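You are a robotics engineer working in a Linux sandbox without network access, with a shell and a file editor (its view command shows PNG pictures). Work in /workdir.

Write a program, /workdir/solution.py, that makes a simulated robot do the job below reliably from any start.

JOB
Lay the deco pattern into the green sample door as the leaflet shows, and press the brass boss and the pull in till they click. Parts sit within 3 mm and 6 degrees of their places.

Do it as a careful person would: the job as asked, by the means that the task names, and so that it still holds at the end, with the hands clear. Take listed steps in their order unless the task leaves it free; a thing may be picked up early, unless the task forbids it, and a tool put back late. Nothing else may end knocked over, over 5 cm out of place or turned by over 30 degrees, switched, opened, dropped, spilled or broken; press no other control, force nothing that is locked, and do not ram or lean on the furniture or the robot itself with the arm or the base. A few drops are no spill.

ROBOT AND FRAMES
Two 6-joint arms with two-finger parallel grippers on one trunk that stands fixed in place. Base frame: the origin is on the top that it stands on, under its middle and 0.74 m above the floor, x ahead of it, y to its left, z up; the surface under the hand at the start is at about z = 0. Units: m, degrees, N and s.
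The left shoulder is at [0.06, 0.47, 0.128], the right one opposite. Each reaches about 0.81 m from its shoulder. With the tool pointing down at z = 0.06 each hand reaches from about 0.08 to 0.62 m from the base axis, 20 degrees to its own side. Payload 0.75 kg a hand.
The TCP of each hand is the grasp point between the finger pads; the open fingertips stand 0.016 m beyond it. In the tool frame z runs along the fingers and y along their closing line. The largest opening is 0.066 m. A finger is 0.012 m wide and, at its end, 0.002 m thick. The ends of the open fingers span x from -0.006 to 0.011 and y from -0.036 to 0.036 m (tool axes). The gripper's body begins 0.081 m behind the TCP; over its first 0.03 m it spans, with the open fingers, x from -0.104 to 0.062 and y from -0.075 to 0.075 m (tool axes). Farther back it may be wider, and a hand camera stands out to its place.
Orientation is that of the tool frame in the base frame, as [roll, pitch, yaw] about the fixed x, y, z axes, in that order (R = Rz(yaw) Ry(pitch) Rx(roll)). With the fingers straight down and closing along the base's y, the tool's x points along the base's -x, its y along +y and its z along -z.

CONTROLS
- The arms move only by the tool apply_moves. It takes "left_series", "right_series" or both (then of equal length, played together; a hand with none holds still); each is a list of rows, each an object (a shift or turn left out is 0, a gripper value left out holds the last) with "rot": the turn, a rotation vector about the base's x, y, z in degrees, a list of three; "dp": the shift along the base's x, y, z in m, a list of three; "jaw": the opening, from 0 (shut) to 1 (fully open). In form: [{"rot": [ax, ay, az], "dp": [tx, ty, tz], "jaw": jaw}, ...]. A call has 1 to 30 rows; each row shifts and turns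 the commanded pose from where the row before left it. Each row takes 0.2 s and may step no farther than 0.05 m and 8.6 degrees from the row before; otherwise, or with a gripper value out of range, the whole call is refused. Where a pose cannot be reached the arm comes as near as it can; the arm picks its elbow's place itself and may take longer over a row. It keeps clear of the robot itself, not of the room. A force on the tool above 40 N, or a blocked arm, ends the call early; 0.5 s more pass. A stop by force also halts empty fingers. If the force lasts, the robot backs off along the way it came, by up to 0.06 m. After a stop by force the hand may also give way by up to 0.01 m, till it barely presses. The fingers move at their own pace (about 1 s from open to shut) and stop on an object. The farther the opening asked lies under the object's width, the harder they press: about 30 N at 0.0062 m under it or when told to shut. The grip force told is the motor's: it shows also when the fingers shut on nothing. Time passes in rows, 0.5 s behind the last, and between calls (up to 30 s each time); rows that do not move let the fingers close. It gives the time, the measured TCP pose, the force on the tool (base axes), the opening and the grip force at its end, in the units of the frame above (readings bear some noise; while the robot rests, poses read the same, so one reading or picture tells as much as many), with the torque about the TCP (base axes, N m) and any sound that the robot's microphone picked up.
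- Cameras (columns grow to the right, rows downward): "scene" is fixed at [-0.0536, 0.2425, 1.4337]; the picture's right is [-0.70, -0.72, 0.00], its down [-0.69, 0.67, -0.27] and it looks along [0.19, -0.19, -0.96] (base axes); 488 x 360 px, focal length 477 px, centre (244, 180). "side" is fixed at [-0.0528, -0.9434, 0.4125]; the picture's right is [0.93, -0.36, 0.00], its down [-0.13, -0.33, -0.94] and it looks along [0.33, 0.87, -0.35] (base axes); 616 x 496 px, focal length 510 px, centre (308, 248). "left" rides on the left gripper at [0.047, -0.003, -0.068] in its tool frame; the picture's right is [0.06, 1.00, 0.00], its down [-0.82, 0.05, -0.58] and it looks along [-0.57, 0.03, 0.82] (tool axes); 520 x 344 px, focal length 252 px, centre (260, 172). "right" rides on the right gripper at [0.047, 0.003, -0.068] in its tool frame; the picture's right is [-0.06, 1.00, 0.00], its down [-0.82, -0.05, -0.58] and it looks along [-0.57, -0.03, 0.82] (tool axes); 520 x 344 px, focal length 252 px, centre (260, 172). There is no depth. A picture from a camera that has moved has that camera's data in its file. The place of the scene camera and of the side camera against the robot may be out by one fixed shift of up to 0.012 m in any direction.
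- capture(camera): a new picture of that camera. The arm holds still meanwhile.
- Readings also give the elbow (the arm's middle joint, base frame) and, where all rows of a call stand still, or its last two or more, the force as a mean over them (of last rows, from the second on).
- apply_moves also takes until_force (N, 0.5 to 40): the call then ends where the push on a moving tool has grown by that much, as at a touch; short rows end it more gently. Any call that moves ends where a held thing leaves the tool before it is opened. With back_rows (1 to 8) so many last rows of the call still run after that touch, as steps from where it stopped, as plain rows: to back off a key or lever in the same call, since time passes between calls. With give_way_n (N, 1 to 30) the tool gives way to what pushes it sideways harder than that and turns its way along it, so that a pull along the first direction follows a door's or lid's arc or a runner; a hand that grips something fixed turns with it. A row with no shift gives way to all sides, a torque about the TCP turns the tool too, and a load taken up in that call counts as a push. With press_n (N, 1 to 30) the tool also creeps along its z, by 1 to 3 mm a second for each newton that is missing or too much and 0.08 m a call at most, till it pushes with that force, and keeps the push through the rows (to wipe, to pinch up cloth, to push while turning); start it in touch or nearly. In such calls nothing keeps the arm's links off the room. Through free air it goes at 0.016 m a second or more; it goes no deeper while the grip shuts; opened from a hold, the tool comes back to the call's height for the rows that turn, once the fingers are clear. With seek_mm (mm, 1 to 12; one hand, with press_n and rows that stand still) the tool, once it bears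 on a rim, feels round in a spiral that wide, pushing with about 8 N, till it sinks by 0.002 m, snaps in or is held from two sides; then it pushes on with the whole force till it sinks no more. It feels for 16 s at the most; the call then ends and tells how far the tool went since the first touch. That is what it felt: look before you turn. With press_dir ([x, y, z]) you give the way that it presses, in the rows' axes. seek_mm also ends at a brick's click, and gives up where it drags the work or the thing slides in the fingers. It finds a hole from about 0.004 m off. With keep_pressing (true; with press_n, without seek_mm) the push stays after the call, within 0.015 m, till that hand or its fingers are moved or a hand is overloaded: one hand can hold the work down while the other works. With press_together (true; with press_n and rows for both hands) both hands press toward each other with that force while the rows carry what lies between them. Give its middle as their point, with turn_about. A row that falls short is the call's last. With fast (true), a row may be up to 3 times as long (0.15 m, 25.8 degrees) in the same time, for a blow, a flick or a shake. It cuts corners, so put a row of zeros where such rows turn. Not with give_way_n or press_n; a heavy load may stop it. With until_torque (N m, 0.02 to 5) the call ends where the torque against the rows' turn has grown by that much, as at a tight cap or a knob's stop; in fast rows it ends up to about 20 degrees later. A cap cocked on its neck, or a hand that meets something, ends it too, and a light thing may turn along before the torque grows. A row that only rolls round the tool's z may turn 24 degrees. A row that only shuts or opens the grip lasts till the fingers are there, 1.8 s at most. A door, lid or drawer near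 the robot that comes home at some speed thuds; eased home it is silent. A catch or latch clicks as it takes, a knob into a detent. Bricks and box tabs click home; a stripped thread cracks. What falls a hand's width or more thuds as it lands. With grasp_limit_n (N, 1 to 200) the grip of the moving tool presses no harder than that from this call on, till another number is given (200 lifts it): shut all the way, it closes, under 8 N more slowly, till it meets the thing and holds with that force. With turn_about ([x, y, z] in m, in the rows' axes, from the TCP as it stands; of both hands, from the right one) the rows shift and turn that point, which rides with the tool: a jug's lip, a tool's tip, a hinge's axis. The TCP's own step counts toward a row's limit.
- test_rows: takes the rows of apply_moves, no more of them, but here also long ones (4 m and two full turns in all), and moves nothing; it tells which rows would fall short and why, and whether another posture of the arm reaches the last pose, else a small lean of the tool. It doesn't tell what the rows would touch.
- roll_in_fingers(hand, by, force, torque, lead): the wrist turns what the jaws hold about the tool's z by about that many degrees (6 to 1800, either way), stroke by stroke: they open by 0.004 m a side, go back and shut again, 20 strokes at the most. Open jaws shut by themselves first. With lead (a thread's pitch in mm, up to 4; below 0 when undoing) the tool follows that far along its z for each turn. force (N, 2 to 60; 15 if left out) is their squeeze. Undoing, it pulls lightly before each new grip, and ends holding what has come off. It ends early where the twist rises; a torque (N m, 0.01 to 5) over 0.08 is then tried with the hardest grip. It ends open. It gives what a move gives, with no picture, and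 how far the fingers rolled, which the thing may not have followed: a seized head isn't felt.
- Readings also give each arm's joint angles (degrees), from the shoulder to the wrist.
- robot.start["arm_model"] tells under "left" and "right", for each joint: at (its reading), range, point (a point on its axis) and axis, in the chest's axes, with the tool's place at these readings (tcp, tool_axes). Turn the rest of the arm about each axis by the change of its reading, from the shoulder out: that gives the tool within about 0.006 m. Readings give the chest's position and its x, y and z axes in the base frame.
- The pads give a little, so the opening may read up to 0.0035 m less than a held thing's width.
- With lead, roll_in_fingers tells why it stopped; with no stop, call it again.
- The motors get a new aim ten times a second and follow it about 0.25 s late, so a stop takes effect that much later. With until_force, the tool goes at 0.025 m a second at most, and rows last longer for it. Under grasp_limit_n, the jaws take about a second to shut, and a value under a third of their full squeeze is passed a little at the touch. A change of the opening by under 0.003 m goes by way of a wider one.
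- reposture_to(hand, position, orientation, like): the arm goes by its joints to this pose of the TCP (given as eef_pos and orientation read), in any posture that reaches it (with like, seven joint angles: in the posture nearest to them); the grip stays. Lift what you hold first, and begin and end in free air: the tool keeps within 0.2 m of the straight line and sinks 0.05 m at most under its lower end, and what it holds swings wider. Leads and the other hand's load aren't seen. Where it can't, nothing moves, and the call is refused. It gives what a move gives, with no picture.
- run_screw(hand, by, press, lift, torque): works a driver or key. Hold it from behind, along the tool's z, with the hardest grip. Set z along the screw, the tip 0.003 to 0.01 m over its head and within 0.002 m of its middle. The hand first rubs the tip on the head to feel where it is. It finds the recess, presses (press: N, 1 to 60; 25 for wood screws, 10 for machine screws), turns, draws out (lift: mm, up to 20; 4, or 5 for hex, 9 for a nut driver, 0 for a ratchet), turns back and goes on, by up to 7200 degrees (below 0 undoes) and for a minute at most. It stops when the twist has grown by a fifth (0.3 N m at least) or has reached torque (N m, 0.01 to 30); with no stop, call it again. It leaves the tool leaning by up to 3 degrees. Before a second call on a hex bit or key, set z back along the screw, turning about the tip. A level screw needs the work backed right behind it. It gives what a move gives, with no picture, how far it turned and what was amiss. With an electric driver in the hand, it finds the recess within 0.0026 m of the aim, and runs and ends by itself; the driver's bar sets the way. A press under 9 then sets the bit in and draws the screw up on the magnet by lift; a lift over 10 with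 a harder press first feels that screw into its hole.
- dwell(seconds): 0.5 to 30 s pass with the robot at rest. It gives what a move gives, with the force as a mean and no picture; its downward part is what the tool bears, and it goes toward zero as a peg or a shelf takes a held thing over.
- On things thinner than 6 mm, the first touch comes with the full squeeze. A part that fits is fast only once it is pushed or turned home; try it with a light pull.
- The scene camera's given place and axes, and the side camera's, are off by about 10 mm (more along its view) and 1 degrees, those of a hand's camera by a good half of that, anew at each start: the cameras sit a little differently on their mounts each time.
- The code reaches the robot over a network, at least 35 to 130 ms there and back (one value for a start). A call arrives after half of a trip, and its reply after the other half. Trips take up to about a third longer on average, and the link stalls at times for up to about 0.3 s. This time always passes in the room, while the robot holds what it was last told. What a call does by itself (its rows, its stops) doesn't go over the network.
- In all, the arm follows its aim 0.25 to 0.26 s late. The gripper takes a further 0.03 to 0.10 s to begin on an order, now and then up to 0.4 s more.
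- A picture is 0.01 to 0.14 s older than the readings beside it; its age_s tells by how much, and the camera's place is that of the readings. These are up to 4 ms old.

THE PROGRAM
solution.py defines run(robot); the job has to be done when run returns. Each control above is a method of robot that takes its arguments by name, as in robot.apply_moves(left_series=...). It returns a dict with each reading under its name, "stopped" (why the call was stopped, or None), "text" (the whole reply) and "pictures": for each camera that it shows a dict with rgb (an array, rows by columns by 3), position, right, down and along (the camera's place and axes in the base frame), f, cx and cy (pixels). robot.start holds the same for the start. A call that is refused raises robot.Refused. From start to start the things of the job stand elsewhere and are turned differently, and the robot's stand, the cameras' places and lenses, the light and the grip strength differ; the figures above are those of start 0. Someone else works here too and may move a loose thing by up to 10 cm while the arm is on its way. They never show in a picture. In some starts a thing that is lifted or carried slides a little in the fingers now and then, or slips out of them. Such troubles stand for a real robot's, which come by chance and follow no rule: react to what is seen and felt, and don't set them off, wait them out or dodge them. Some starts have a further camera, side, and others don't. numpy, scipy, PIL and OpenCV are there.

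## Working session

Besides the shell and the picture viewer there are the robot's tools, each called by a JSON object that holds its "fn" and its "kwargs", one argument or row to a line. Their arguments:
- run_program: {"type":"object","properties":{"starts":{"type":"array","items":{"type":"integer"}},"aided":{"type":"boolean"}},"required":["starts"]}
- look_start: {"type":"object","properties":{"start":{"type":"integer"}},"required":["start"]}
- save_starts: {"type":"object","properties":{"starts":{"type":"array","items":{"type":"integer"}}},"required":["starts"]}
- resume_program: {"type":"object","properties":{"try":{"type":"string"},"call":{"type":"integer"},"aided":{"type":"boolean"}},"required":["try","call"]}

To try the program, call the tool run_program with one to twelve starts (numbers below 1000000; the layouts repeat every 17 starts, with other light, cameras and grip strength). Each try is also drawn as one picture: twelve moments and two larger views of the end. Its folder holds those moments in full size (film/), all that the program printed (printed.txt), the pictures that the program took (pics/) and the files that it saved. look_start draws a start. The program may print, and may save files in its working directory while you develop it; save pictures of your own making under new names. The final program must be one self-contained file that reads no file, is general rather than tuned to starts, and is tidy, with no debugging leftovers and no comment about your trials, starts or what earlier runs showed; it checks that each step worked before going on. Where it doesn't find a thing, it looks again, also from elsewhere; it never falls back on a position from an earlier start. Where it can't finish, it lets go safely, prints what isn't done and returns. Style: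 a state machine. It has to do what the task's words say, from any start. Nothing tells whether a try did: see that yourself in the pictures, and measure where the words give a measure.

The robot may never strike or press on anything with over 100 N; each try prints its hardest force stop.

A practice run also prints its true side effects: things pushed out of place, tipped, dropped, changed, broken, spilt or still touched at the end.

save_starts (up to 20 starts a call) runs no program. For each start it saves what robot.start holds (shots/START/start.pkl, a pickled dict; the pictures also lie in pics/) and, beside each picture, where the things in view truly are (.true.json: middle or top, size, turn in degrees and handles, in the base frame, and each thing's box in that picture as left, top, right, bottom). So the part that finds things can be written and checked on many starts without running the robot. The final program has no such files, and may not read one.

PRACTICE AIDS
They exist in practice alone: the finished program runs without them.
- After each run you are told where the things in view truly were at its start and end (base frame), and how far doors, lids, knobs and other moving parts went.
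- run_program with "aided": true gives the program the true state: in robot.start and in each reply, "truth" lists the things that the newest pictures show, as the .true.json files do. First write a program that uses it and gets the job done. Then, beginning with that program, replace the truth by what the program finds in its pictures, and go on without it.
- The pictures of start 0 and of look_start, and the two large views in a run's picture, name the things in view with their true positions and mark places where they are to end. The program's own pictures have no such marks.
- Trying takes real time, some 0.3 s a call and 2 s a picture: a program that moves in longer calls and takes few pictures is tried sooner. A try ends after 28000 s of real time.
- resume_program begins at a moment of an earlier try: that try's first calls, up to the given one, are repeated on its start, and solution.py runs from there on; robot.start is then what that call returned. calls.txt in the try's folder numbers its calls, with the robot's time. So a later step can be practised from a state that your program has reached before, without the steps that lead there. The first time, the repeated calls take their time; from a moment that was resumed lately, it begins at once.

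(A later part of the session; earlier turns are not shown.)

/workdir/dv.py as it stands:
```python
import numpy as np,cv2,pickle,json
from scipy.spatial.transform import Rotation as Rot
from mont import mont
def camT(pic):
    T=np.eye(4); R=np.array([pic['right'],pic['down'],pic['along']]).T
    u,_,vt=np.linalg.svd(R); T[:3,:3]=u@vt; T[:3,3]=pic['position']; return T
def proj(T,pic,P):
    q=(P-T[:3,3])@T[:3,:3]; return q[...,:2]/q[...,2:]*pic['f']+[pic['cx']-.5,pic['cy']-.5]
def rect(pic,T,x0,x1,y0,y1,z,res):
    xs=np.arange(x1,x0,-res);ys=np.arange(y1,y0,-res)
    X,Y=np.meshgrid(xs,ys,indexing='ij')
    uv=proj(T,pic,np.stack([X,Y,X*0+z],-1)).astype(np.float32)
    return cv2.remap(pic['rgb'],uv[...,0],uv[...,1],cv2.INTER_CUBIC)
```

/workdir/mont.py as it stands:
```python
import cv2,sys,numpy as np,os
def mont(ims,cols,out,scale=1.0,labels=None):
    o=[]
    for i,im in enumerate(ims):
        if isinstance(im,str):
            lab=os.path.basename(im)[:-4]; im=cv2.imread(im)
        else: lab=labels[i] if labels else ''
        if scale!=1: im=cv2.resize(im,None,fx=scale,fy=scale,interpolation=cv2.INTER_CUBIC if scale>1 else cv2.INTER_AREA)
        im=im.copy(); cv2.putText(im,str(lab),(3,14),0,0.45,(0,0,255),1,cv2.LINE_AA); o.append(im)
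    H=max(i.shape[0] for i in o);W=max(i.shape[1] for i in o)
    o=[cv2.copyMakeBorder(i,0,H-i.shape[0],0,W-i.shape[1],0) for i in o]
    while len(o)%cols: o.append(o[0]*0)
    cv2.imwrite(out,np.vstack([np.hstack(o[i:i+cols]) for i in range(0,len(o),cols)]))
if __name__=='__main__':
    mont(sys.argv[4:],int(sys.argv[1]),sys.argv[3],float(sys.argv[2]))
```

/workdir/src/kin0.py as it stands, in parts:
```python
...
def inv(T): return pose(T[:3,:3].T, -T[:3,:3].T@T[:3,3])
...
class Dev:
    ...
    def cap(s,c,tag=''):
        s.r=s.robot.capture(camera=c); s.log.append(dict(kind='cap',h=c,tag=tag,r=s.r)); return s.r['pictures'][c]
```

{"fn": "run_program", "kwargs": {
  "starts": [1,4,6,11],
  "aided": true
}}

```text
start 1: the program crashed; ended at 4 s after 3 calls; force stops 0; side effects: none; picture: runs/004_start1/film.png
truly, at the start (base frame, m): gold half ring middle [0.081, 0.134, 0.009], turned -156.0 degrees; gold half ring middle [0.566, -0.217, 0.009], turned 30.0 degrees; long teal arc middle [0.25, -0.288, 0.009], turned -157.0 degrees; long teal arc middle [0.445, 0.484, 0.009], turned -163.0 degrees; long cream arc middle [0.364, 0.283, 0.009], turned 93.0 degrees; long cream arc middle [0.497, -0.013, 0.009], turned -117.0 degrees; short green arc middle [0.476, 0.18, 0.009], turned -124.0 degrees; short green arc middle [0.236, 0.396, 0.009], turned -79.0 degrees; short green arc middle [0.443, -0.231, 0.009], turned 156.0 degrees; short green arc middle [0.362, -0.398, 0.009], turned 74.0 degrees; orange diamond middle [0.056, 0.246, 0.009], turned -170.0 degrees; orange diamond middle [0.515, -0.348, 0.009], turned -176.0 degrees; round brass boss middle [0.414, 0.41, 0.011], turned -180.0 degrees; brass tab pull middle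 [0.478, -0.166, 0.015], turned -89.0 degrees; right-hand model door middle [0.374, -0.94, 0.042], turned -90.0 degrees
truly, at the end (base frame, m): gold half ring middle [0.081, 0.134, 0.009], turned -156.0 degrees; gold half ring middle [0.566, -0.217, 0.009], turned 30.0 degrees; long teal arc middle [0.25, -0.288, 0.009], turned -157.0 degrees; long teal arc middle [0.445, 0.484, 0.009], turned -163.0 degrees; long cream arc middle [0.364, 0.283, 0.009], turned 93.0 degrees; long cream arc middle [0.497, -0.013, 0.009], turned -117.0 degrees; short green arc middle [0.476, 0.18, 0.009], turned -124.0 degrees; short green arc middle [0.236, 0.396, 0.009], turned -79.0 degrees; short green arc middle [0.443, -0.231, 0.009], turned 156.0 degrees; short green arc middle [0.362, -0.398, 0.009], turned 74.0 degrees; orange diamond middle [0.056, 0.246, 0.009], turned -170.0 degrees; orange diamond middle [0.515, -0.348, 0.009], turned -176.0 degrees; round brass boss middle [0.414, 0.41, 0.011], turned -180.0 degrees; brass tab pull middle [0.478, -0.166, 0.015], turned -89.0 degrees; right-hand model door middle [0.374, -0.94, 0.042], turned -90.0 degrees
Traceback (most recent call last):
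  File "solution.py", line 57, in run
    D.go(h,k.unpolar([sg[h]*rad(a),0.26,0.35,0,rad(15),0]),tag='survey'); D.cap(h,'survey')
    ~~~~^^^^^^^^^^^^^^^^^^^^^^^^^^^^^^^^^^^^^^^^^^^^^^^^^^^^^^^^^^^^^^^^
  File "solution.py", line 41, in go
    rows=s.rows(h,T,step)
  File "solution.py", line 28, in rows
    k=s.k[h];T0=tool(s.r,h);c0,c1=k.polar(T0),k.polar(T)
                ~~~~^^^^^^^
  File "solution.py", line 23, in tool
    def tool(r,h): return pose(Rotation.from_euler('xyz',r[h+'_orientation'],degrees=True).as_matrix(),r[h+'_eef_pos'])
                                                         ~^^^^^^^^^^^^^^^^^^
KeyError: 'left_orientation'

start 4: the program crashed; ended at 4 s after 3 calls; force stops 0; side effects: none; picture: runs/004_start4/film.png
truly, at the start (base frame, m): gold half ring middle [0.058, 0.261, 0.009], turned 93.0 degrees; gold half ring middle [0.268, -0.442, 0.009], turned -19.0 degrees; long teal arc middle [0.319, -0.269, 0.009], turned -52.0 degrees; long teal arc middle [0.544, 0.379, 0.009], turned 100.0 degrees; long cream arc middle [0.331, 0.316, 0.009], turned 100.0 degrees; long cream arc middle [0.506, -0.084, 0.009], turned -60.0 degrees; short green arc middle [0.159, 0.31, 0.009], turned 78.0 degrees; short green arc middle [0.315, 0.475, 0.009], turned -42.0 degrees; short green arc middle [0.167, -0.285, 0.009], turned 123.0 degrees; short green arc middle [0.499, -0.239, 0.009], turned 102.0 degrees; orange diamond middle [0.466, 0.372, 0.009], turned 57.0 degrees; orange diamond middle [0.418, -0.287, 0.009], turned 41.0 degrees; round brass boss middle [0.403, 0.253, 0.011], turned -20.0 degrees; brass tab pull middle [0.513, -0.362, 0.015], turned 177.0 degrees; sample door middle [0.3, 0.01, 0.012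], turned -90.0 degrees
truly, at the end (base frame, m): gold half ring middle [0.058, 0.261, 0.009], turned 93.0 degrees; gold half ring middle [0.268, -0.442, 0.009], turned -19.0 degrees; long teal arc middle [0.319, -0.269, 0.009], turned -52.0 degrees; long teal arc middle [0.544, 0.379, 0.009], turned 100.0 degrees; long cream arc middle [0.331, 0.316, 0.009], turned 100.0 degrees; long cream arc middle [0.506, -0.084, 0.009], turned -60.0 degrees; short green arc middle [0.159, 0.31, 0.009], turned 78.0 degrees; short green arc middle [0.315, 0.475, 0.009], turned -42.0 degrees; short green arc middle [0.167, -0.285, 0.009], turned 123.0 degrees; short green arc middle [0.499, -0.239, 0.009], turned 102.0 degrees; orange diamond middle [0.466, 0.372, 0.009], turned 57.0 degrees; orange diamond middle [0.418, -0.287, 0.009], turned 41.0 degrees; round brass boss middle [0.403, 0.253, 0.011], turned -20.0 degrees; brass tab pull middle [0.513, -0.362, 0.015], turned 177.0 degrees; right-hand model door middle [0.374, -0.94, 0.042], turned -90.0 degrees
Traceback (most recent call last):
  File "solution.py", line 57, in run
    D.go(h,k.unpolar([sg[h]*rad(a),0.26,0.35,0,rad(15),0]),tag='survey'); D.cap(h,'survey')
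    ~~~~^^^^^^^^^^^^^^^^^^^^^^^^^^^^^^^^^^^^^^^^^^^^^^^^^^^^^^^^^^^^^^^^
  File "solution.py", line 41, in go
    rows=s.rows(h,T,step)
  File "solution.py", line 28, in rows
    k=s.k[h];T0=tool(s.r,h);c0,c1=k.polar(T0),k.polar(T)
                ~~~~^^^^^^^
  File "solution.py", line 23, in tool
    def tool(r,h): return pose(Rotation.from_euler('xyz',r[h+'_orientation'],degrees=True).as_matrix(),r[h+'_eef_pos'])
                                                         ~^^^^^^^^^^^^^^^^^^
KeyError: 'left_orientation'

start 6: the program crashed; ended at 8 s after 3 calls; force stops 0; side effects: none; picture: runs/004_start6/film.png
truly, at the start (base frame, m): gold half ring middle [0.519, 0.132, 0.009], turned 57.0 degrees; gold half ring middle [0.506, -0.394, 0.009], turned 96.0 degrees; long teal arc middle [0.314, -0.358, 0.009], turned -64.0 degrees; long teal arc middle [0.417, 0.386, 0.009], turned -82.0 degrees; long cream arc middle [0.56, 0.274, 0.009], turned 127.0 degrees; long cream arc middle [0.381, -0.543, 0.009], turned 93.0 degrees; short green arc middle [0.274, 0.357, 0.009], turned 113.0 degrees; short green arc middle [0.096, 0.079, 0.009], turned -88.0 degrees; short green arc middle [0.516, -0.258, 0.009], turned -12.0 degrees; short green arc middle [0.187, -0.35, 0.009], turned 53.0 degrees; orange diamond middle [0.371, 0.176, 0.009], turned -87.0 degrees; orange diamond middle [0.226, -0.51, 0.009], turned 150.0 degrees; round brass boss middle [0.494, -0.145, 0.011], turned 104.0 degrees; brass tab pull middle [0.474, -0.091, 0.015], turned 10.0 degrees; sample door middle [0.3, -0.09, 0.012], turned -90.0 degrees; leaflet middle [0.685, -0.102, 0.133], turned -92.0 degrees
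truly, at the end (base frame, m): gold half ring middle [0.519, 0.132, 0.009], turned 57.0 degrees; gold half ring middle [0.506, -0.394, 0.009], turned 96.0 degrees; long teal arc middle [0.314, -0.358, 0.009], turned -64.0 degrees; long teal arc middle [0.417, 0.386, 0.009], turned -82.0 degrees; long cream arc middle [0.56, 0.274, 0.009], turned 127.0 degrees; long cream arc middle [0.381, -0.543, 0.009], turned 93.0 degrees; short green arc middle [0.274, 0.357, 0.009], turned 113.0 degrees; short green arc middle [0.096, 0.079, 0.009], turned -88.0 degrees; short green arc middle [0.516, -0.258, 0.009], turned -12.0 degrees; short green arc middle [0.187, -0.35, 0.009], turned 53.0 degrees; orange diamond middle [0.371, 0.176, 0.009], turned -87.0 degrees; orange diamond middle [0.226, -0.51, 0.009], turned 150.0 degrees; round brass boss middle [0.494, -0.145, 0.011], turned 104.0 degrees; brass tab pull middle [0.474, -0.091, 0.015], turned 10.0 degrees
Traceback (most recent call last):
  File "solution.py", line 57, in run
    D.go(h,k.unpolar([sg[h]*rad(a),0.26,0.35,0,rad(15),0]),tag='survey'); D.cap(h,'survey')
    ~~~~^^^^^^^^^^^^^^^^^^^^^^^^^^^^^^^^^^^^^^^^^^^^^^^^^^^^^^^^^^^^^^^^
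  File "solution.py", line 41, in go
    rows=s.rows(h,T,step)
  File "solution.py", line 28, in rows
    k=s.k[h];T0=tool(s.r,h);c0,c1=k.polar(T0),k.polar(T)
                ~~~~^^^^^^^
  File "solution.py", line 23, in tool
    def tool(r,h): return pose(Rotation.from_euler('xyz',r[h+'_orientation'],degrees=True).as_matrix(),r[h+'_eef_pos'])
                                                         ~^^^^^^^^^^^^^^^^^^
KeyError: 'left_orientation'

start 11: the program crashed; ended at 3 s after 3 calls; force stops 0; side effects: none; picture: runs/004_start11/film.png
truly, at the start (base frame, m): gold half ring middle [0.12, 0.339, 0.009], turned -176.0 degrees; gold half ring middle [0.256, -0.418, 0.009], turned -81.0 degrees; long teal arc middle [0.186, -0.238, 0.009], turned -134.0 degrees; long teal arc middle [0.438, 0.367, 0.009], turned -179.0 degrees; long cream arc middle [0.468, 0.239, 0.009], turned 107.0 degrees; long cream arc middle [0.479, -0.143, 0.009], turned 126.0 degrees; short green arc middle [0.466, 0.072, 0.009], turned 83.0 degrees; short green arc middle [0.175, 0.575, 0.009], turned -69.0 degrees; short green arc middle [0.509, -0.304, 0.009], turned -50.0 degrees; short green arc middle [0.065, -0.31, 0.009], turned -4.0 degrees; orange diamond middle [0.347, 0.459, 0.009], turned -112.0 degrees; orange diamond middle [0.311, -0.21, 0.009], turned -24.0 degrees; round brass boss middle [0.252, 0.312, 0.011], turned -91.0 degrees; brass tab pull middle [0.072, -0.161, 0.015], turned 143.0 degrees
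truly, at the end (base frame, m): gold half ring middle [0.12, 0.339, 0.009], turned -176.0 degrees; gold half ring middle [0.256, -0.418, 0.009], turned -81.0 degrees; long teal arc middle [0.186, -0.238, 0.009], turned -134.0 degrees; long teal arc middle [0.438, 0.367, 0.009], turned -179.0 degrees; long cream arc middle [0.468, 0.239, 0.009], turned 107.0 degrees; long cream arc middle [0.479, -0.143, 0.009], turned 126.0 degrees; short green arc middle [0.466, 0.072, 0.009], turned 83.0 degrees; short green arc middle [0.175, 0.575, 0.009], turned -69.0 degrees; short green arc middle [0.509, -0.304, 0.009], turned -50.0 degrees; short green arc middle [0.065, -0.31, 0.009], turned -4.0 degrees; orange diamond middle [0.347, 0.459, 0.009], turned -112.0 degrees; orange diamond middle [0.311, -0.21, 0.009], turned -24.0 degrees; round brass boss middle [0.252, 0.312, 0.011], turned -91.0 degrees; brass tab pull middle [0.072, -0.161, 0.015], turned 143.0 degrees; right-hand model door middle [0.324, -0.89, 0.042], turned -90.0 degrees; left-hand model door middle [0.404, -0.925, 0.042], turned -90.0 degrees
Traceback (most recent call last):
  File "solution.py", line 57, in run
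    D.go(h,k.unpolar([sg[h]*rad(a),0.26,0.35,0,rad(15),0]),tag='survey'); D.cap(h,'survey')
    ~~~~^^^^^^^^^^^^^^^^^^^^^^^^^^^^^^^^^^^^^^^^^^^^^^^^^^^^^^^^^^^^^^^^
  File "solution.py", line 41, in go
    rows=s.rows(h,T,step)
  File "solution.py", line 28, in rows
    k=s.k[h];T0=tool(s.r,h);c0,c1=k.polar(T0),k.polar(T)
                ~~~~^^^^^^^
  File "solution.py", line 23, in tool
    def tool(r,h): return pose(Rotation.from_euler('xyz',r[h+'_orientation'],degrees=True).as_matrix(),r[h+'_eef_pos'])
                                                         ~^^^^^^^^^^^^^^^^^^
KeyError: 'left_orientation'
```

```bash
cd /workdir; ls runs; for d in runs/00[4-9]*; do echo $d; cut -c1-250 $d/printed.txt | head -8; done; df -h . | tail -1; du -sh runs
```

```text
002_start16
003_start0
004_start1
004_start11
004_start4
004_start6
runs/004_start1
Traceback (most recent call last):
  File "solution.py", line 57, in run
    D.go(h,k.unpolar([sg[h]*rad(a),0.26,0.35,0,rad(15),0]),tag='survey'); D.cap(h,'survey')
    ~~~~^^^^^^^^^^^^^^^^^^^^^^^^^^^^^^^^^^^^^^^^^^^^^^^^^^^^^^^^^^^^^^^^
runs/004_start11
Traceback (most recent call last):
  File "solution.py", line 57, in run
    D.go(h,k.unpolar([sg[h]*rad(a),0.26,0.35,0,rad(15),0]),tag='survey'); D.cap(h,'survey')
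    ~~~~^^^^^^^^^^^^^^^^^^^^^^^^^^^^^^^^^^^^^^^^^^^^^^^^^^^^^^^^^^^^^^^^
runs/004_start4
Traceback (most recent call last):
  File "solution.py", line 57, in run
    D.go(h,k.unpolar([sg[h]*rad(a),0.26,0.35,0,rad(15),0]),tag='survey'); D.cap(h,'survey')
    ~~~~^^^^^^^^^^^^^^^^^^^^^^^^^^^^^^^^^^^^^^^^^^^^^^^^^^^^^^^^^^^^^^^^
runs/004_start6
Traceback (most recent call last):
  File "solution.py", line 57, in run
    D.go(h,k.unpolar([sg[h]*rad(a),0.26,0.35,0,rad(15),0]),tag='survey'); D.cap(h,'survey')
    ~~~~^^^^^^^^^^^^^^^^^^^^^^^^^^^^^^^^^^^^^^^^^^^^^^^^^^^^^^^^^^^^^^^^
/dev/vda        252G  1.5G   80G   2% /
52M	runs
```

```bash
cd /workdir; rm -rf runs/004_*; sed -i "s/s.r=s.robot.capture(camera=c);/s.r={**s.r,**s.robot.capture(camera=c)};/" src/kin0.py solution.py
```

```text
(no output)
```

{"fn": "run_program", "kwargs": {
  "starts": [1,4,6,11],
  "aided": true
}}

```text
start 1: the program ran to its end; ended at 107 s after 103 calls; force stops 0; side effects: none; picture: runs/005_start1/film.png
truly, at the start (base frame, m): gold half ring middle [0.081, 0.134, 0.009], turned -156.0 degrees; gold half ring middle [0.566, -0.217, 0.009], turned 30.0 degrees; long teal arc middle [0.25, -0.288, 0.009], turned -157.0 degrees; long teal arc middle [0.445, 0.484, 0.009], turned -163.0 degrees; long cream arc middle [0.364, 0.283, 0.009], turned 93.0 degrees; long cream arc middle [0.497, -0.013, 0.009], turned -117.0 degrees; short green arc middle [0.476, 0.18, 0.009], turned -124.0 degrees; short green arc middle [0.236, 0.396, 0.009], turned -79.0 degrees; short green arc middle [0.443, -0.231, 0.009], turned 156.0 degrees; short green arc middle [0.362, -0.398, 0.009], turned 74.0 degrees; orange diamond middle [0.056, 0.246, 0.009], turned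 -170.0 degrees; orange diamond middle [0.515, -0.348, 0.009], turned -176.0 degrees; round brass boss middle [0.414, 0.41, 0.011], turned -180.0 degrees; brass tab pull middle [0.478, -0.166, 0.015], turned -89.0 degrees; right-hand model door middle [0.374, -0.94, 0.042], turned -90.0 degrees
truly, at the end (base frame, m): gold half ring middle [0.081, 0.134, 0.009], turned -156.0 degrees; gold half ring middle [0.566, -0.217, 0.009], turned 30.0 degrees; long teal arc middle [0.25, -0.288, 0.009], turned -157.0 degrees; long teal arc middle [0.445, 0.484, 0.009], turned -163.0 degrees; long cream arc middle [0.364, 0.283, 0.009], turned 93.0 degrees; long cream arc middle [0.497, -0.013, 0.009], turned -117.0 degrees; short green arc middle [0.476, 0.18, 0.009], turned -124.0 degrees; short green arc middle [0.236, 0.396, 0.009], turned -79.0 degrees; short green arc middle [0.443, -0.231, 0.009], turned 156.0 degrees; short green arc middle [0.362, -0.398, 0.009], turned 74.0 degrees; orange diamond middle [0.056, 0.246, 0.009], turned -170.0 degrees; orange diamond middle [0.515, -0.348, 0.009], turned -176.0 degrees; round brass boss middle [0.414, 0.41, 0.011], turned -180.0 degrees; brass tab pull middle [0.478, -0.166, 0.015], turned -89.0 degrees
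real 143.5132565498352

start 4: the program ran to its end; ended at 108 s after 103 calls; force stops 0; side effects: none; picture: runs/005_start4/film.png
truly, at the start (base frame, m): gold half ring middle [0.058, 0.261, 0.009], turned 93.0 degrees; gold half ring middle [0.268, -0.442, 0.009], turned -19.0 degrees; long teal arc middle [0.319, -0.269, 0.009], turned -52.0 degrees; long teal arc middle [0.544, 0.379, 0.009], turned 100.0 degrees; long cream arc middle [0.331, 0.316, 0.009], turned 100.0 degrees; long cream arc middle [0.506, -0.084, 0.009], turned -60.0 degrees; short green arc middle [0.159, 0.31, 0.009], turned 78.0 degrees; short green arc middle [0.315, 0.475, 0.009], turned -42.0 degrees; short green arc middle [0.167, -0.285, 0.009], turned 123.0 degrees; short green arc middle [0.499, -0.239, 0.009], turned 102.0 degrees; orange diamond middle [0.466, 0.372, 0.009], turned 57.0 degrees; orange diamond middle [0.418, -0.287, 0.009], turned 41.0 degrees; round brass boss middle [0.403, 0.253, 0.011], turned -20.0 degrees; brass tab pull middle [0.513, -0.362, 0.015], turned 177.0 degrees; sample door middle [0.3, 0.01, 0.012], turned -90.0 degrees
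truly, at the end (base frame, m): gold half ring middle [0.058, 0.261, 0.009], turned 93.0 degrees; gold half ring middle [0.268, -0.442, 0.009], turned -19.0 degrees; long teal arc middle [0.319, -0.269, 0.009], turned -52.0 degrees; long teal arc middle [0.544, 0.379, 0.009], turned 100.0 degrees; long cream arc middle [0.331, 0.316, 0.009], turned 100.0 degrees; long cream arc middle [0.506, -0.084, 0.009], turned -60.0 degrees; short green arc middle [0.159, 0.31, 0.009], turned 78.0 degrees; short green arc middle [0.315, 0.475, 0.009], turned -42.0 degrees; short green arc middle [0.167, -0.285, 0.009], turned 123.0 degrees; short green arc middle [0.499, -0.239, 0.009], turned 102.0 degrees; orange diamond middle [0.466, 0.372, 0.009], turned 57.0 degrees; orange diamond middle [0.418, -0.287, 0.009], turned 41.0 degrees; round brass boss middle [0.403, 0.253, 0.011], turned -20.0 degrees; brass tab pull middle [0.513, -0.362, 0.015], turned 177.0 degrees; right-hand model door middle [0.374, -0.94, 0.042], turned -90.0 degrees
real 144.64509892463684

start 6: the program ran to its end; ended at 108 s after 98 calls; force stops 0; side effects: none; picture: runs/005_start6/film.png
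truly, at the start (base frame, m): gold half ring middle [0.519, 0.132, 0.009], turned 57.0 degrees; gold half ring middle [0.506, -0.394, 0.009], turned 96.0 degrees; long teal arc middle [0.314, -0.358, 0.009], turned -64.0 degrees; long teal arc middle [0.417, 0.386, 0.009], turned -82.0 degrees; long cream arc middle [0.56, 0.274, 0.009], turned 127.0 degrees; long cream arc middle [0.381, -0.543, 0.009], turned 93.0 degrees; short green arc middle [0.274, 0.357, 0.009], turned 113.0 degrees; short green arc middle [0.096, 0.079, 0.009], turned -88.0 degrees; short green arc middle [0.516, -0.258, 0.009], turned -12.0 degrees; short green arc middle [0.187, -0.35, 0.009], turned 53.0 degrees; orange diamond middle [0.371, 0.176, 0.009], turned -87.0 degrees; orange diamond middle [0.226, -0.51, 0.009], turned 150.0 degrees; round brass boss middle [0.494, -0.145, 0.011], turned 104.0 degrees; brass tab pull middle [0.474, -0.091, 0.015], turned 10.0 degrees; sample door middle [0.3, -0.09, 0.012], turned -90.0 degrees; leaflet middle [0.685, -0.102, 0.133], turned -92.0 degrees
truly, at the end (base frame, m): gold half ring middle [0.519, 0.132, 0.009], turned 57.0 degrees; gold half ring middle [0.506, -0.394, 0.009], turned 96.0 degrees; long teal arc middle [0.314, -0.358, 0.009], turned -64.0 degrees; long teal arc middle [0.417, 0.386, 0.009], turned -82.0 degrees; long cream arc middle [0.56, 0.274, 0.009], turned 127.0 degrees; long cream arc middle [0.381, -0.543, 0.009], turned 93.0 degrees; short green arc middle [0.274, 0.357, 0.009], turned 113.0 degrees; short green arc middle [0.096, 0.079, 0.009], turned -88.0 degrees; short green arc middle [0.516, -0.258, 0.009], turned -12.0 degrees; short green arc middle [0.187, -0.35, 0.009], turned 53.0 degrees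; orange diamond middle [0.371, 0.176, 0.009], turned -87.0 degrees; orange diamond middle [0.226, -0.51, 0.009], turned 150.0 degrees; round brass boss middle [0.494, -0.145, 0.011], turned 104.0 degrees; brass tab pull middle [0.474, -0.091, 0.015], turned 10.0 degrees
real 138.85760283470154

start 11: the program ran to its end; ended at 111 s after 103 calls; force stops 0; side effects: none; picture: runs/005_start11/film.png
truly, at the start (base frame, m): gold half ring middle [0.12, 0.339, 0.009], turned -176.0 degrees; gold half ring middle [0.256, -0.418, 0.009], turned -81.0 degrees; long teal arc middle [0.186, -0.238, 0.009], turned -134.0 degrees; long teal arc middle [0.438, 0.367, 0.009], turned -179.0 degrees; long cream arc middle [0.468, 0.239, 0.009], turned 107.0 degrees; long cream arc middle [0.479, -0.143, 0.009], turned 126.0 degrees; short green arc middle [0.466, 0.072, 0.009], turned 83.0 degrees; short green arc middle [0.175, 0.575, 0.009], turned -69.0 degrees; short green arc middle [0.509, -0.304, 0.009], turned -50.0 degrees; short green arc middle [0.065, -0.31, 0.009], turned -4.0 degrees; orange diamond middle [0.347, 0.459, 0.009], turned -112.0 degrees; orange diamond middle [0.311, -0.21, 0.009], turned -24.0 degrees; round brass boss middle [0.252, 0.312, 0.011], turned -91.0 degrees; brass tab pull middle [0.072, -0.161, 0.015], turned 143.0 degrees
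truly, at the end (base frame, m): gold half ring middle [0.12, 0.339, 0.009], turned -176.0 degrees; gold half ring middle [0.355, -0.4, 0.009], turned -90.0 degrees; long teal arc middle [0.186, -0.238, 0.009], turned -134.0 degrees; long teal arc middle [0.438, 0.367, 0.009], turned -179.0 degrees; long cream arc middle [0.468, 0.239, 0.009], turned 107.0 degrees; long cream arc middle [0.479, -0.143, 0.009], turned 126.0 degrees; short green arc middle [0.466, 0.072, 0.009], turned 83.0 degrees; short green arc middle [0.175, 0.575, 0.009], turned -69.0 degrees; short green arc middle [0.509, -0.304, 0.009], turned -50.0 degrees; short green arc middle [0.065, -0.31, 0.009], turned -4.0 degrees; orange diamond middle [0.347, 0.459, 0.009], turned -112.0 degrees; orange diamond middle [0.311, -0.21, 0.009], turned -24.0 degrees; round brass boss middle [0.252, 0.312, 0.011], turned -91.0 degrees; brass tab pull middle [0.072, -0.161, 0.015], turned 143.0 degrees; right-hand model door middle [0.324, -0.89, 0.042], turned -90.0 degrees; left-hand model door middle [0.404, -0.925, 0.042], turned -90.0 degrees
real 149.19203114509583
```

```bash
cd /workdir; ls runs
```

```text
002_start16
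003_start0
005_start1
005_start11
005_start4
005_start6
```

```bash
cd /workdir; cat >> dv.py <<'EOF'
import glob
def load(run):
    return pickle.load(open(glob.glob(f'runs/{run}/log.pkl')[0],'rb'))
def caps_of(log,tag,h=None):
    return [l for l in log if l['kind']=='cap' and l['tag'].startswith(tag) and (h is None or l['h']==h)]
def bgr(l): return np.ascontiguousarray(l['r']['pictures'][l['h']]['rgb'][...,::-1])
EOF
python3 -c "
from dv import *
st,log=load('005_start11')
ims=[bgr(l) for l in caps_of(log,'survey')]+[bgr(l) for l in caps_of(log,'scene')]
st,log=load('005_start6')
ims+=[bgr(l) for l in caps_of(log,'survey')][3:4]
mont(ims,4,'v/a.png',0.85)
ims=[];seen={}
for s in (1,4,6,11):
    st,log=load(f'005_start{s}')
    for l in caps_of(log,'part')[1::2]:
        seen.setdefault(l['tag'],[]).append(bgr(l)[:230,110:410])
print({k:len(v) for k,v in seen.items()})
for k,v in seen.items(): ims+=v[:3]
mont(ims,5,'v/b.png',1.1)
"
```

```text
{'part round brass boss': 3, 'part long teal arc': 7, 'part long cream arc': 5, 'part short green arc': 7, 'part brass tab pull': 2, 'part orange diamond': 3, 'part gold half ring': 4}
```

View /workdir/v/a.png

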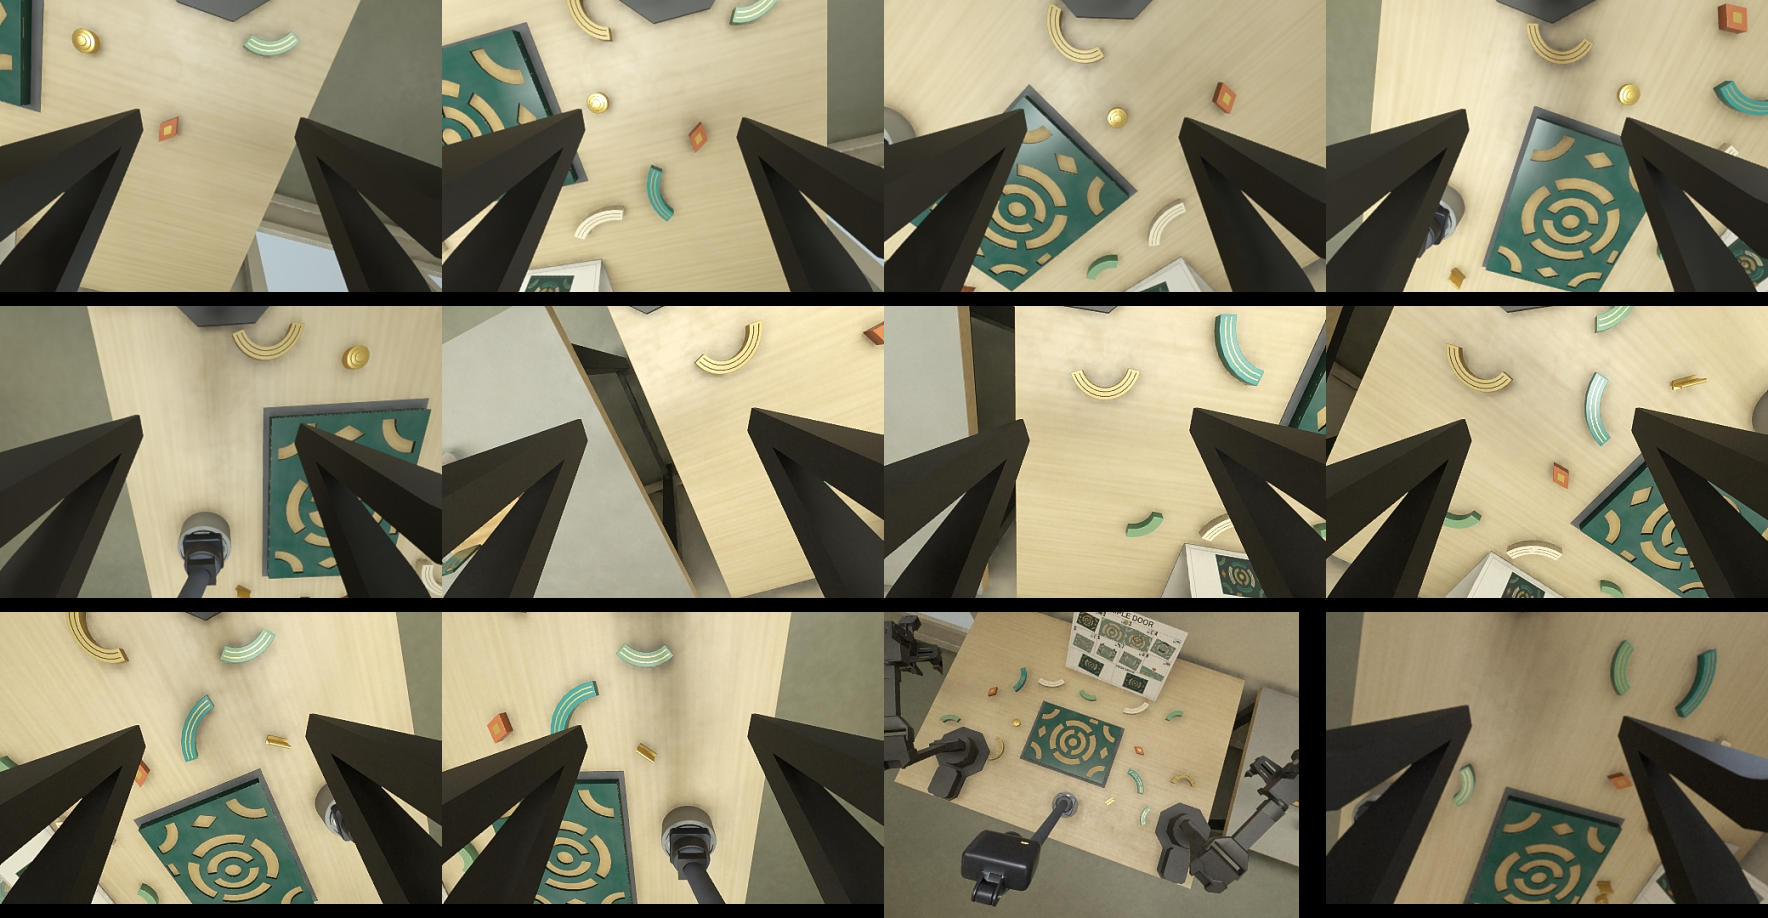

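View /workdir/v/b.png

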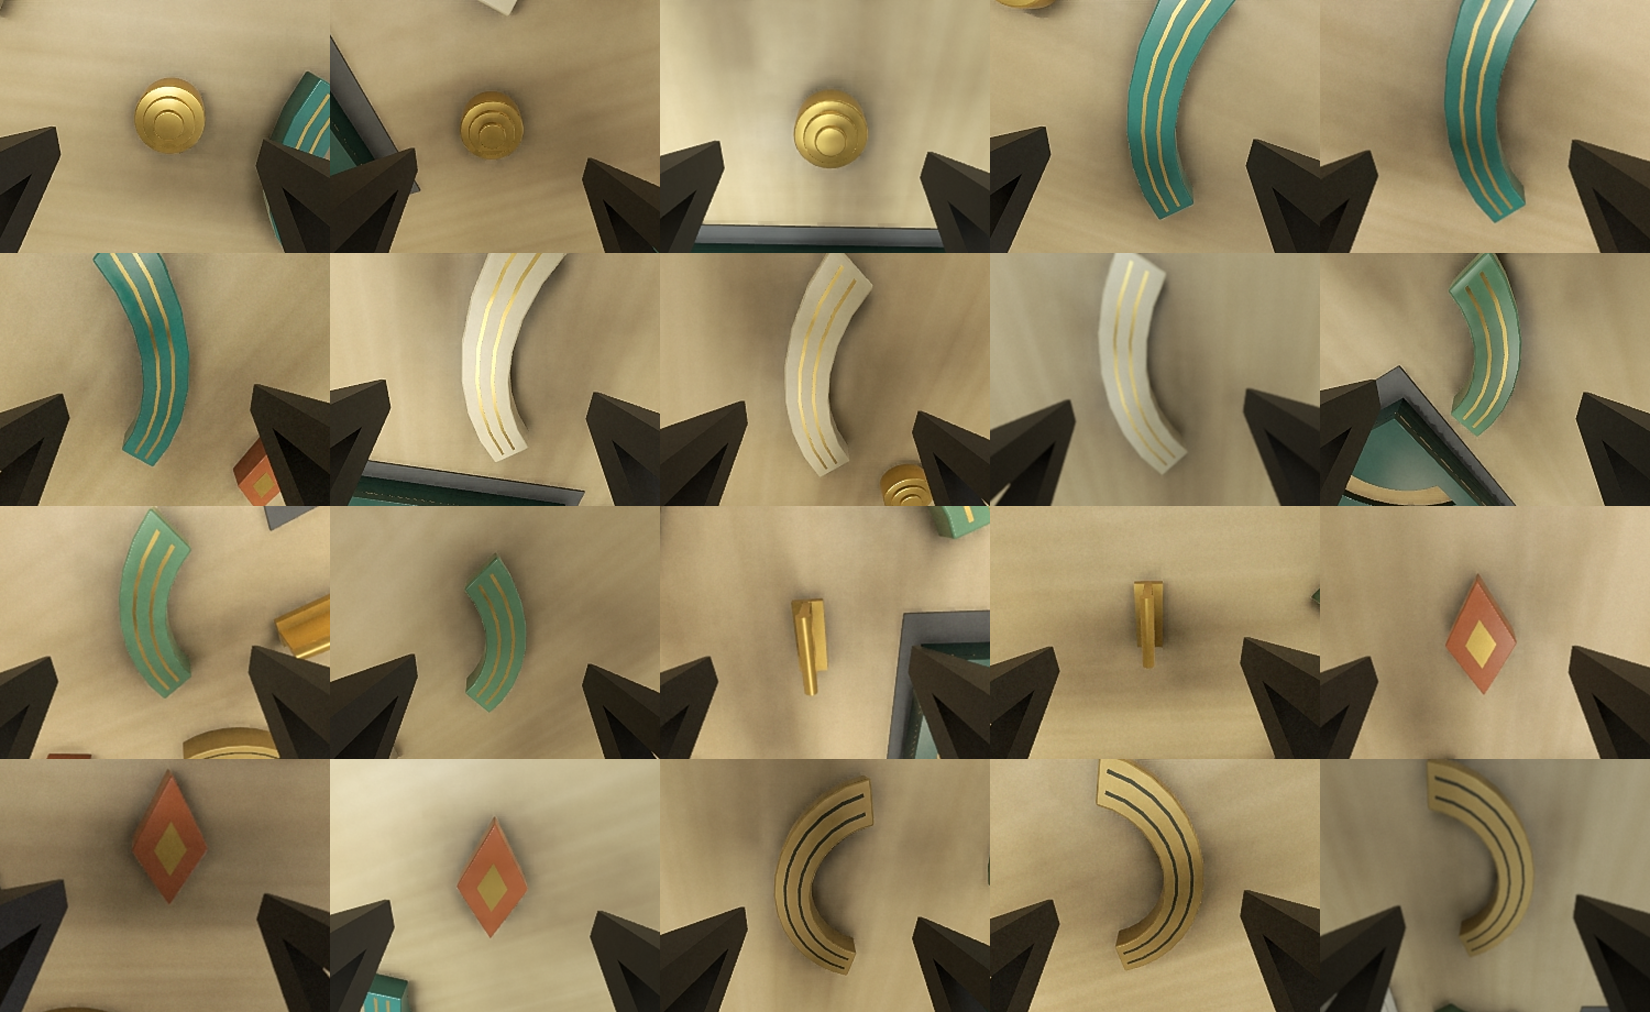

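```bash
cd /workdir; cat > fitfinger.py <<'EOF'
from dv import *
from scipy.optimize import least_squares
from scipy.ndimage import map_coordinates, gaussian_filter1d
def toolT(r,h):
    T=np.eye(4);T[:3,:3]=Rot.from_euler('xyz',r[h+'_orientation'],degrees=True).as_matrix();T[:3,3]=r[h+'_eef_pos'];return T
sets=[]
for s in (1,4,6,11):
    st,log=load(f'005_start{s}')
    for h in('left','right'):
        sets.append([(l['r']['pictures'][h],l['r'][h+'_grip_width'],np.linalg.inv(toolT(l['r'],h))@camT(l['r']['pictures'][h])) for l in caps_of(log,'jaw',h)])
g0=np.array([6,0.5,-5,0.5,16,14,10,-16,0.0])
def lines(g,w):
    A=np.array([g[0],g[1],16]);B=np.array([g[2],g[3],g[4]]);C=A+[g[5],g[6],-30];E=B+[g[7],g[8],-30]
    P=[];Q=[];S=[]
    for sg in(1,-1):
        for a,b,n,lo,hi,pol in((A,C,24,.04,.9,-1),(A,B,10,.15,.85,1),(B,E,24,.05,1.2,1)):
            t=np.linspace(lo,hi,n)[:,None];p=a+(b-a)*t
            f=lambda p:(p/1000+[0,w/2,0])*[1,sg,1]
            P.append(f(p));Q.append(f(p+(b-a)*.01));S+=[pol*sg]*n
    return np.vstack(P),np.vstack(Q),np.array(S)
def upd(T,x):
    T=T.copy();T[:3,:3]=Rot.from_rotvec(x[:3]).as_matrix()@T[:3,:3];T[:3,3]+=x[3:6];return T
def match(pic,T,g,w,W):
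    P,Q,S=lines(g,w);uv=proj(T,pic,P);t=proj(T,pic,Q)-uv;t/=np.linalg.norm(t,axis=1)[:,None];n=np.c_[-t[:,1],t[:,0]]*S[:,None]
    s=np.arange(-W-4,W+4.01,0.5);X=uv[:,None]+s[None,:,None]*n[:,None]
    im=pic['rgb'][...,:2].mean(-1)
    pr=map_coordinates(im,[X[...,1],X[...,0]],order=1,mode='nearest')
    gr=gaussian_filter1d(pr,1.5,axis=1,order=1);gr[:,:7]=0;gr[:,-7:]=0
    j=gr.argmax(1).clip(1,len(s)-2);r=np.arange(len(j));a,b,c=gr[r,j-1],gr[r,j],gr[r,j+1]
    off=s[j]+0.5*np.clip(0.5*(a-c)/np.minimum(a-2*b+c,-1e-6),-1,1)
    ok=(b>4)&(uv[:,0]>3)&(uv[:,0]<516)&(uv[:,1]>3)&(uv[:,1]<340)
    return ok,uv+off[:,None]*n,n
def res(pic,T,g,w,m):
    ok,e,n=m;return ((proj(T,pic,lines(g,w)[0][ok])-e[ok])*n[ok]).sum(1)
g=g0.copy();xs=np.zeros((8,6))
for it,W in enumerate([30,30,25,20,15,10,6,4,3,3]):
    use=[0] if it<2 else [0,1,2] if it<5 else [0,1,2,3]
    ms=[[match(S[j][0],upd(S[j][2],xs[i]),g,S[j][1],W) for j in use] for i,S in enumerate(sets)]
    def f(v):
        gg=v[:9]*1000;x=v[9:].reshape(8,6)
        return np.concatenate([res(S[j][0],upd(S[j][2],x[i]),gg,S[j][1],ms[i][k]) for i,S in enumerate(sets) for k,j in enumerate(use)]+[x[:,:3].ravel()/0.02,x[:,3:].ravel()/0.01,(gg-g0)/20])
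    v=least_squares(f,np.r_[g/1000,xs.ravel()],loss='soft_l1',f_scale=1,max_nfev=8).x
    g=v[:9]*1000;xs=v[9:].reshape(8,6)
print(g.round(2),[round(s[1],4) for s in sets[0]])
for i,S in enumerate(sets):
    print((xs[i,3:]*1000).round(1),np.degrees(xs[i,:3]).round(2),[(len(r),np.median(r).round(2).item(),np.median(abs(r)).round(2).item()) for r in [res(p,upd(T,xs[i]),g,w,match(p,upd(T,xs[i]),g,w,3)) for p,w,T in S[:4]]])
ims=[]
for p,w,T in sets[1][:3]+sets[4][1:4]:
    im=np.ascontiguousarray(p['rgb'][...,::-1]);i=1 if len(ims)<3 else 4
    for u in proj(upd(T,xs[i]),p,lines(g,w)[0]):cv2.circle(im,tuple(int(round(a)) for a in u),1,(0,0,255))
    ims.append(im)
mont(ims,3,'v/a.png',0.8)
pickle.dump((g,xs),open('finger0.pkl','wb'))
EOF
time python3 fitfinger.py
```

```text
[  7.14   0.12  -2.88  -0.12  15.08   5.79  14.11 -10.83   3.04] [0.0659, 0.0459, 0.03, 0.017, 0.0059]
[-1.8  1.4  1.7] [-0.08 -0.41 -0.28] [(111, -0.02, 0.21), (116, 0.08, 0.22), (116, -0.07, 0.14), (116, -0.09, 0.18)]
[-0.5  5.7  1.4] [ 0.15 -0.14 -0.07] [(116, -0.09, 0.13), (116, -0.06, 0.17), (116, 0.01, 0.18), (116, 0.06, 0.27)]
[ 12.2  -2.7 -11.8] [ 0.26 -0.09  0.04] [(116, -0.02, 0.16), (116, 0.12, 0.2), (114, 0.02, 0.12), (114, -0.07, 0.23)]
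[-0.3  3.7 -5.3] [ 0.51 -0.05 -0.31] [(116, 0.03, 0.12), (116, 0.12, 0.16), (113, 0.06, 0.13), (115, -0.01, 0.14)]
[-3.9  1.2 -2.6] [-0.38  0.4  -0.8 ] [(116, -0.08, 0.12), (116, -0.03, 0.25), (109, 0.02, 0.23), (106, 0.1, 0.17)]
[  3.9  -0.6 -11.6] [-0.26 -0.13  0.39] [(98, -0.05, 0.12), (97, 0.15, 0.17), (104, 0.19, 0.27), (111, 0.11, 0.18)]
[-2.  -2.6  3.6] [-0.5   0.19 -0.04] [(112, 0.18, 0.27), (114, 0.02, 0.12), (116, 0.03, 0.16), (116, -0.13, 0.23)]
[-4.5 -1.3  6.4] [-0.05  0.5   0.59] [(116, -0.15, 0.23), (116, -0.13, 0.23), (116, 0.06, 0.16), (116, 0.03, 0.17)]
real	0m19.700s
user	0m23.533s
sys	0m0.192s
```

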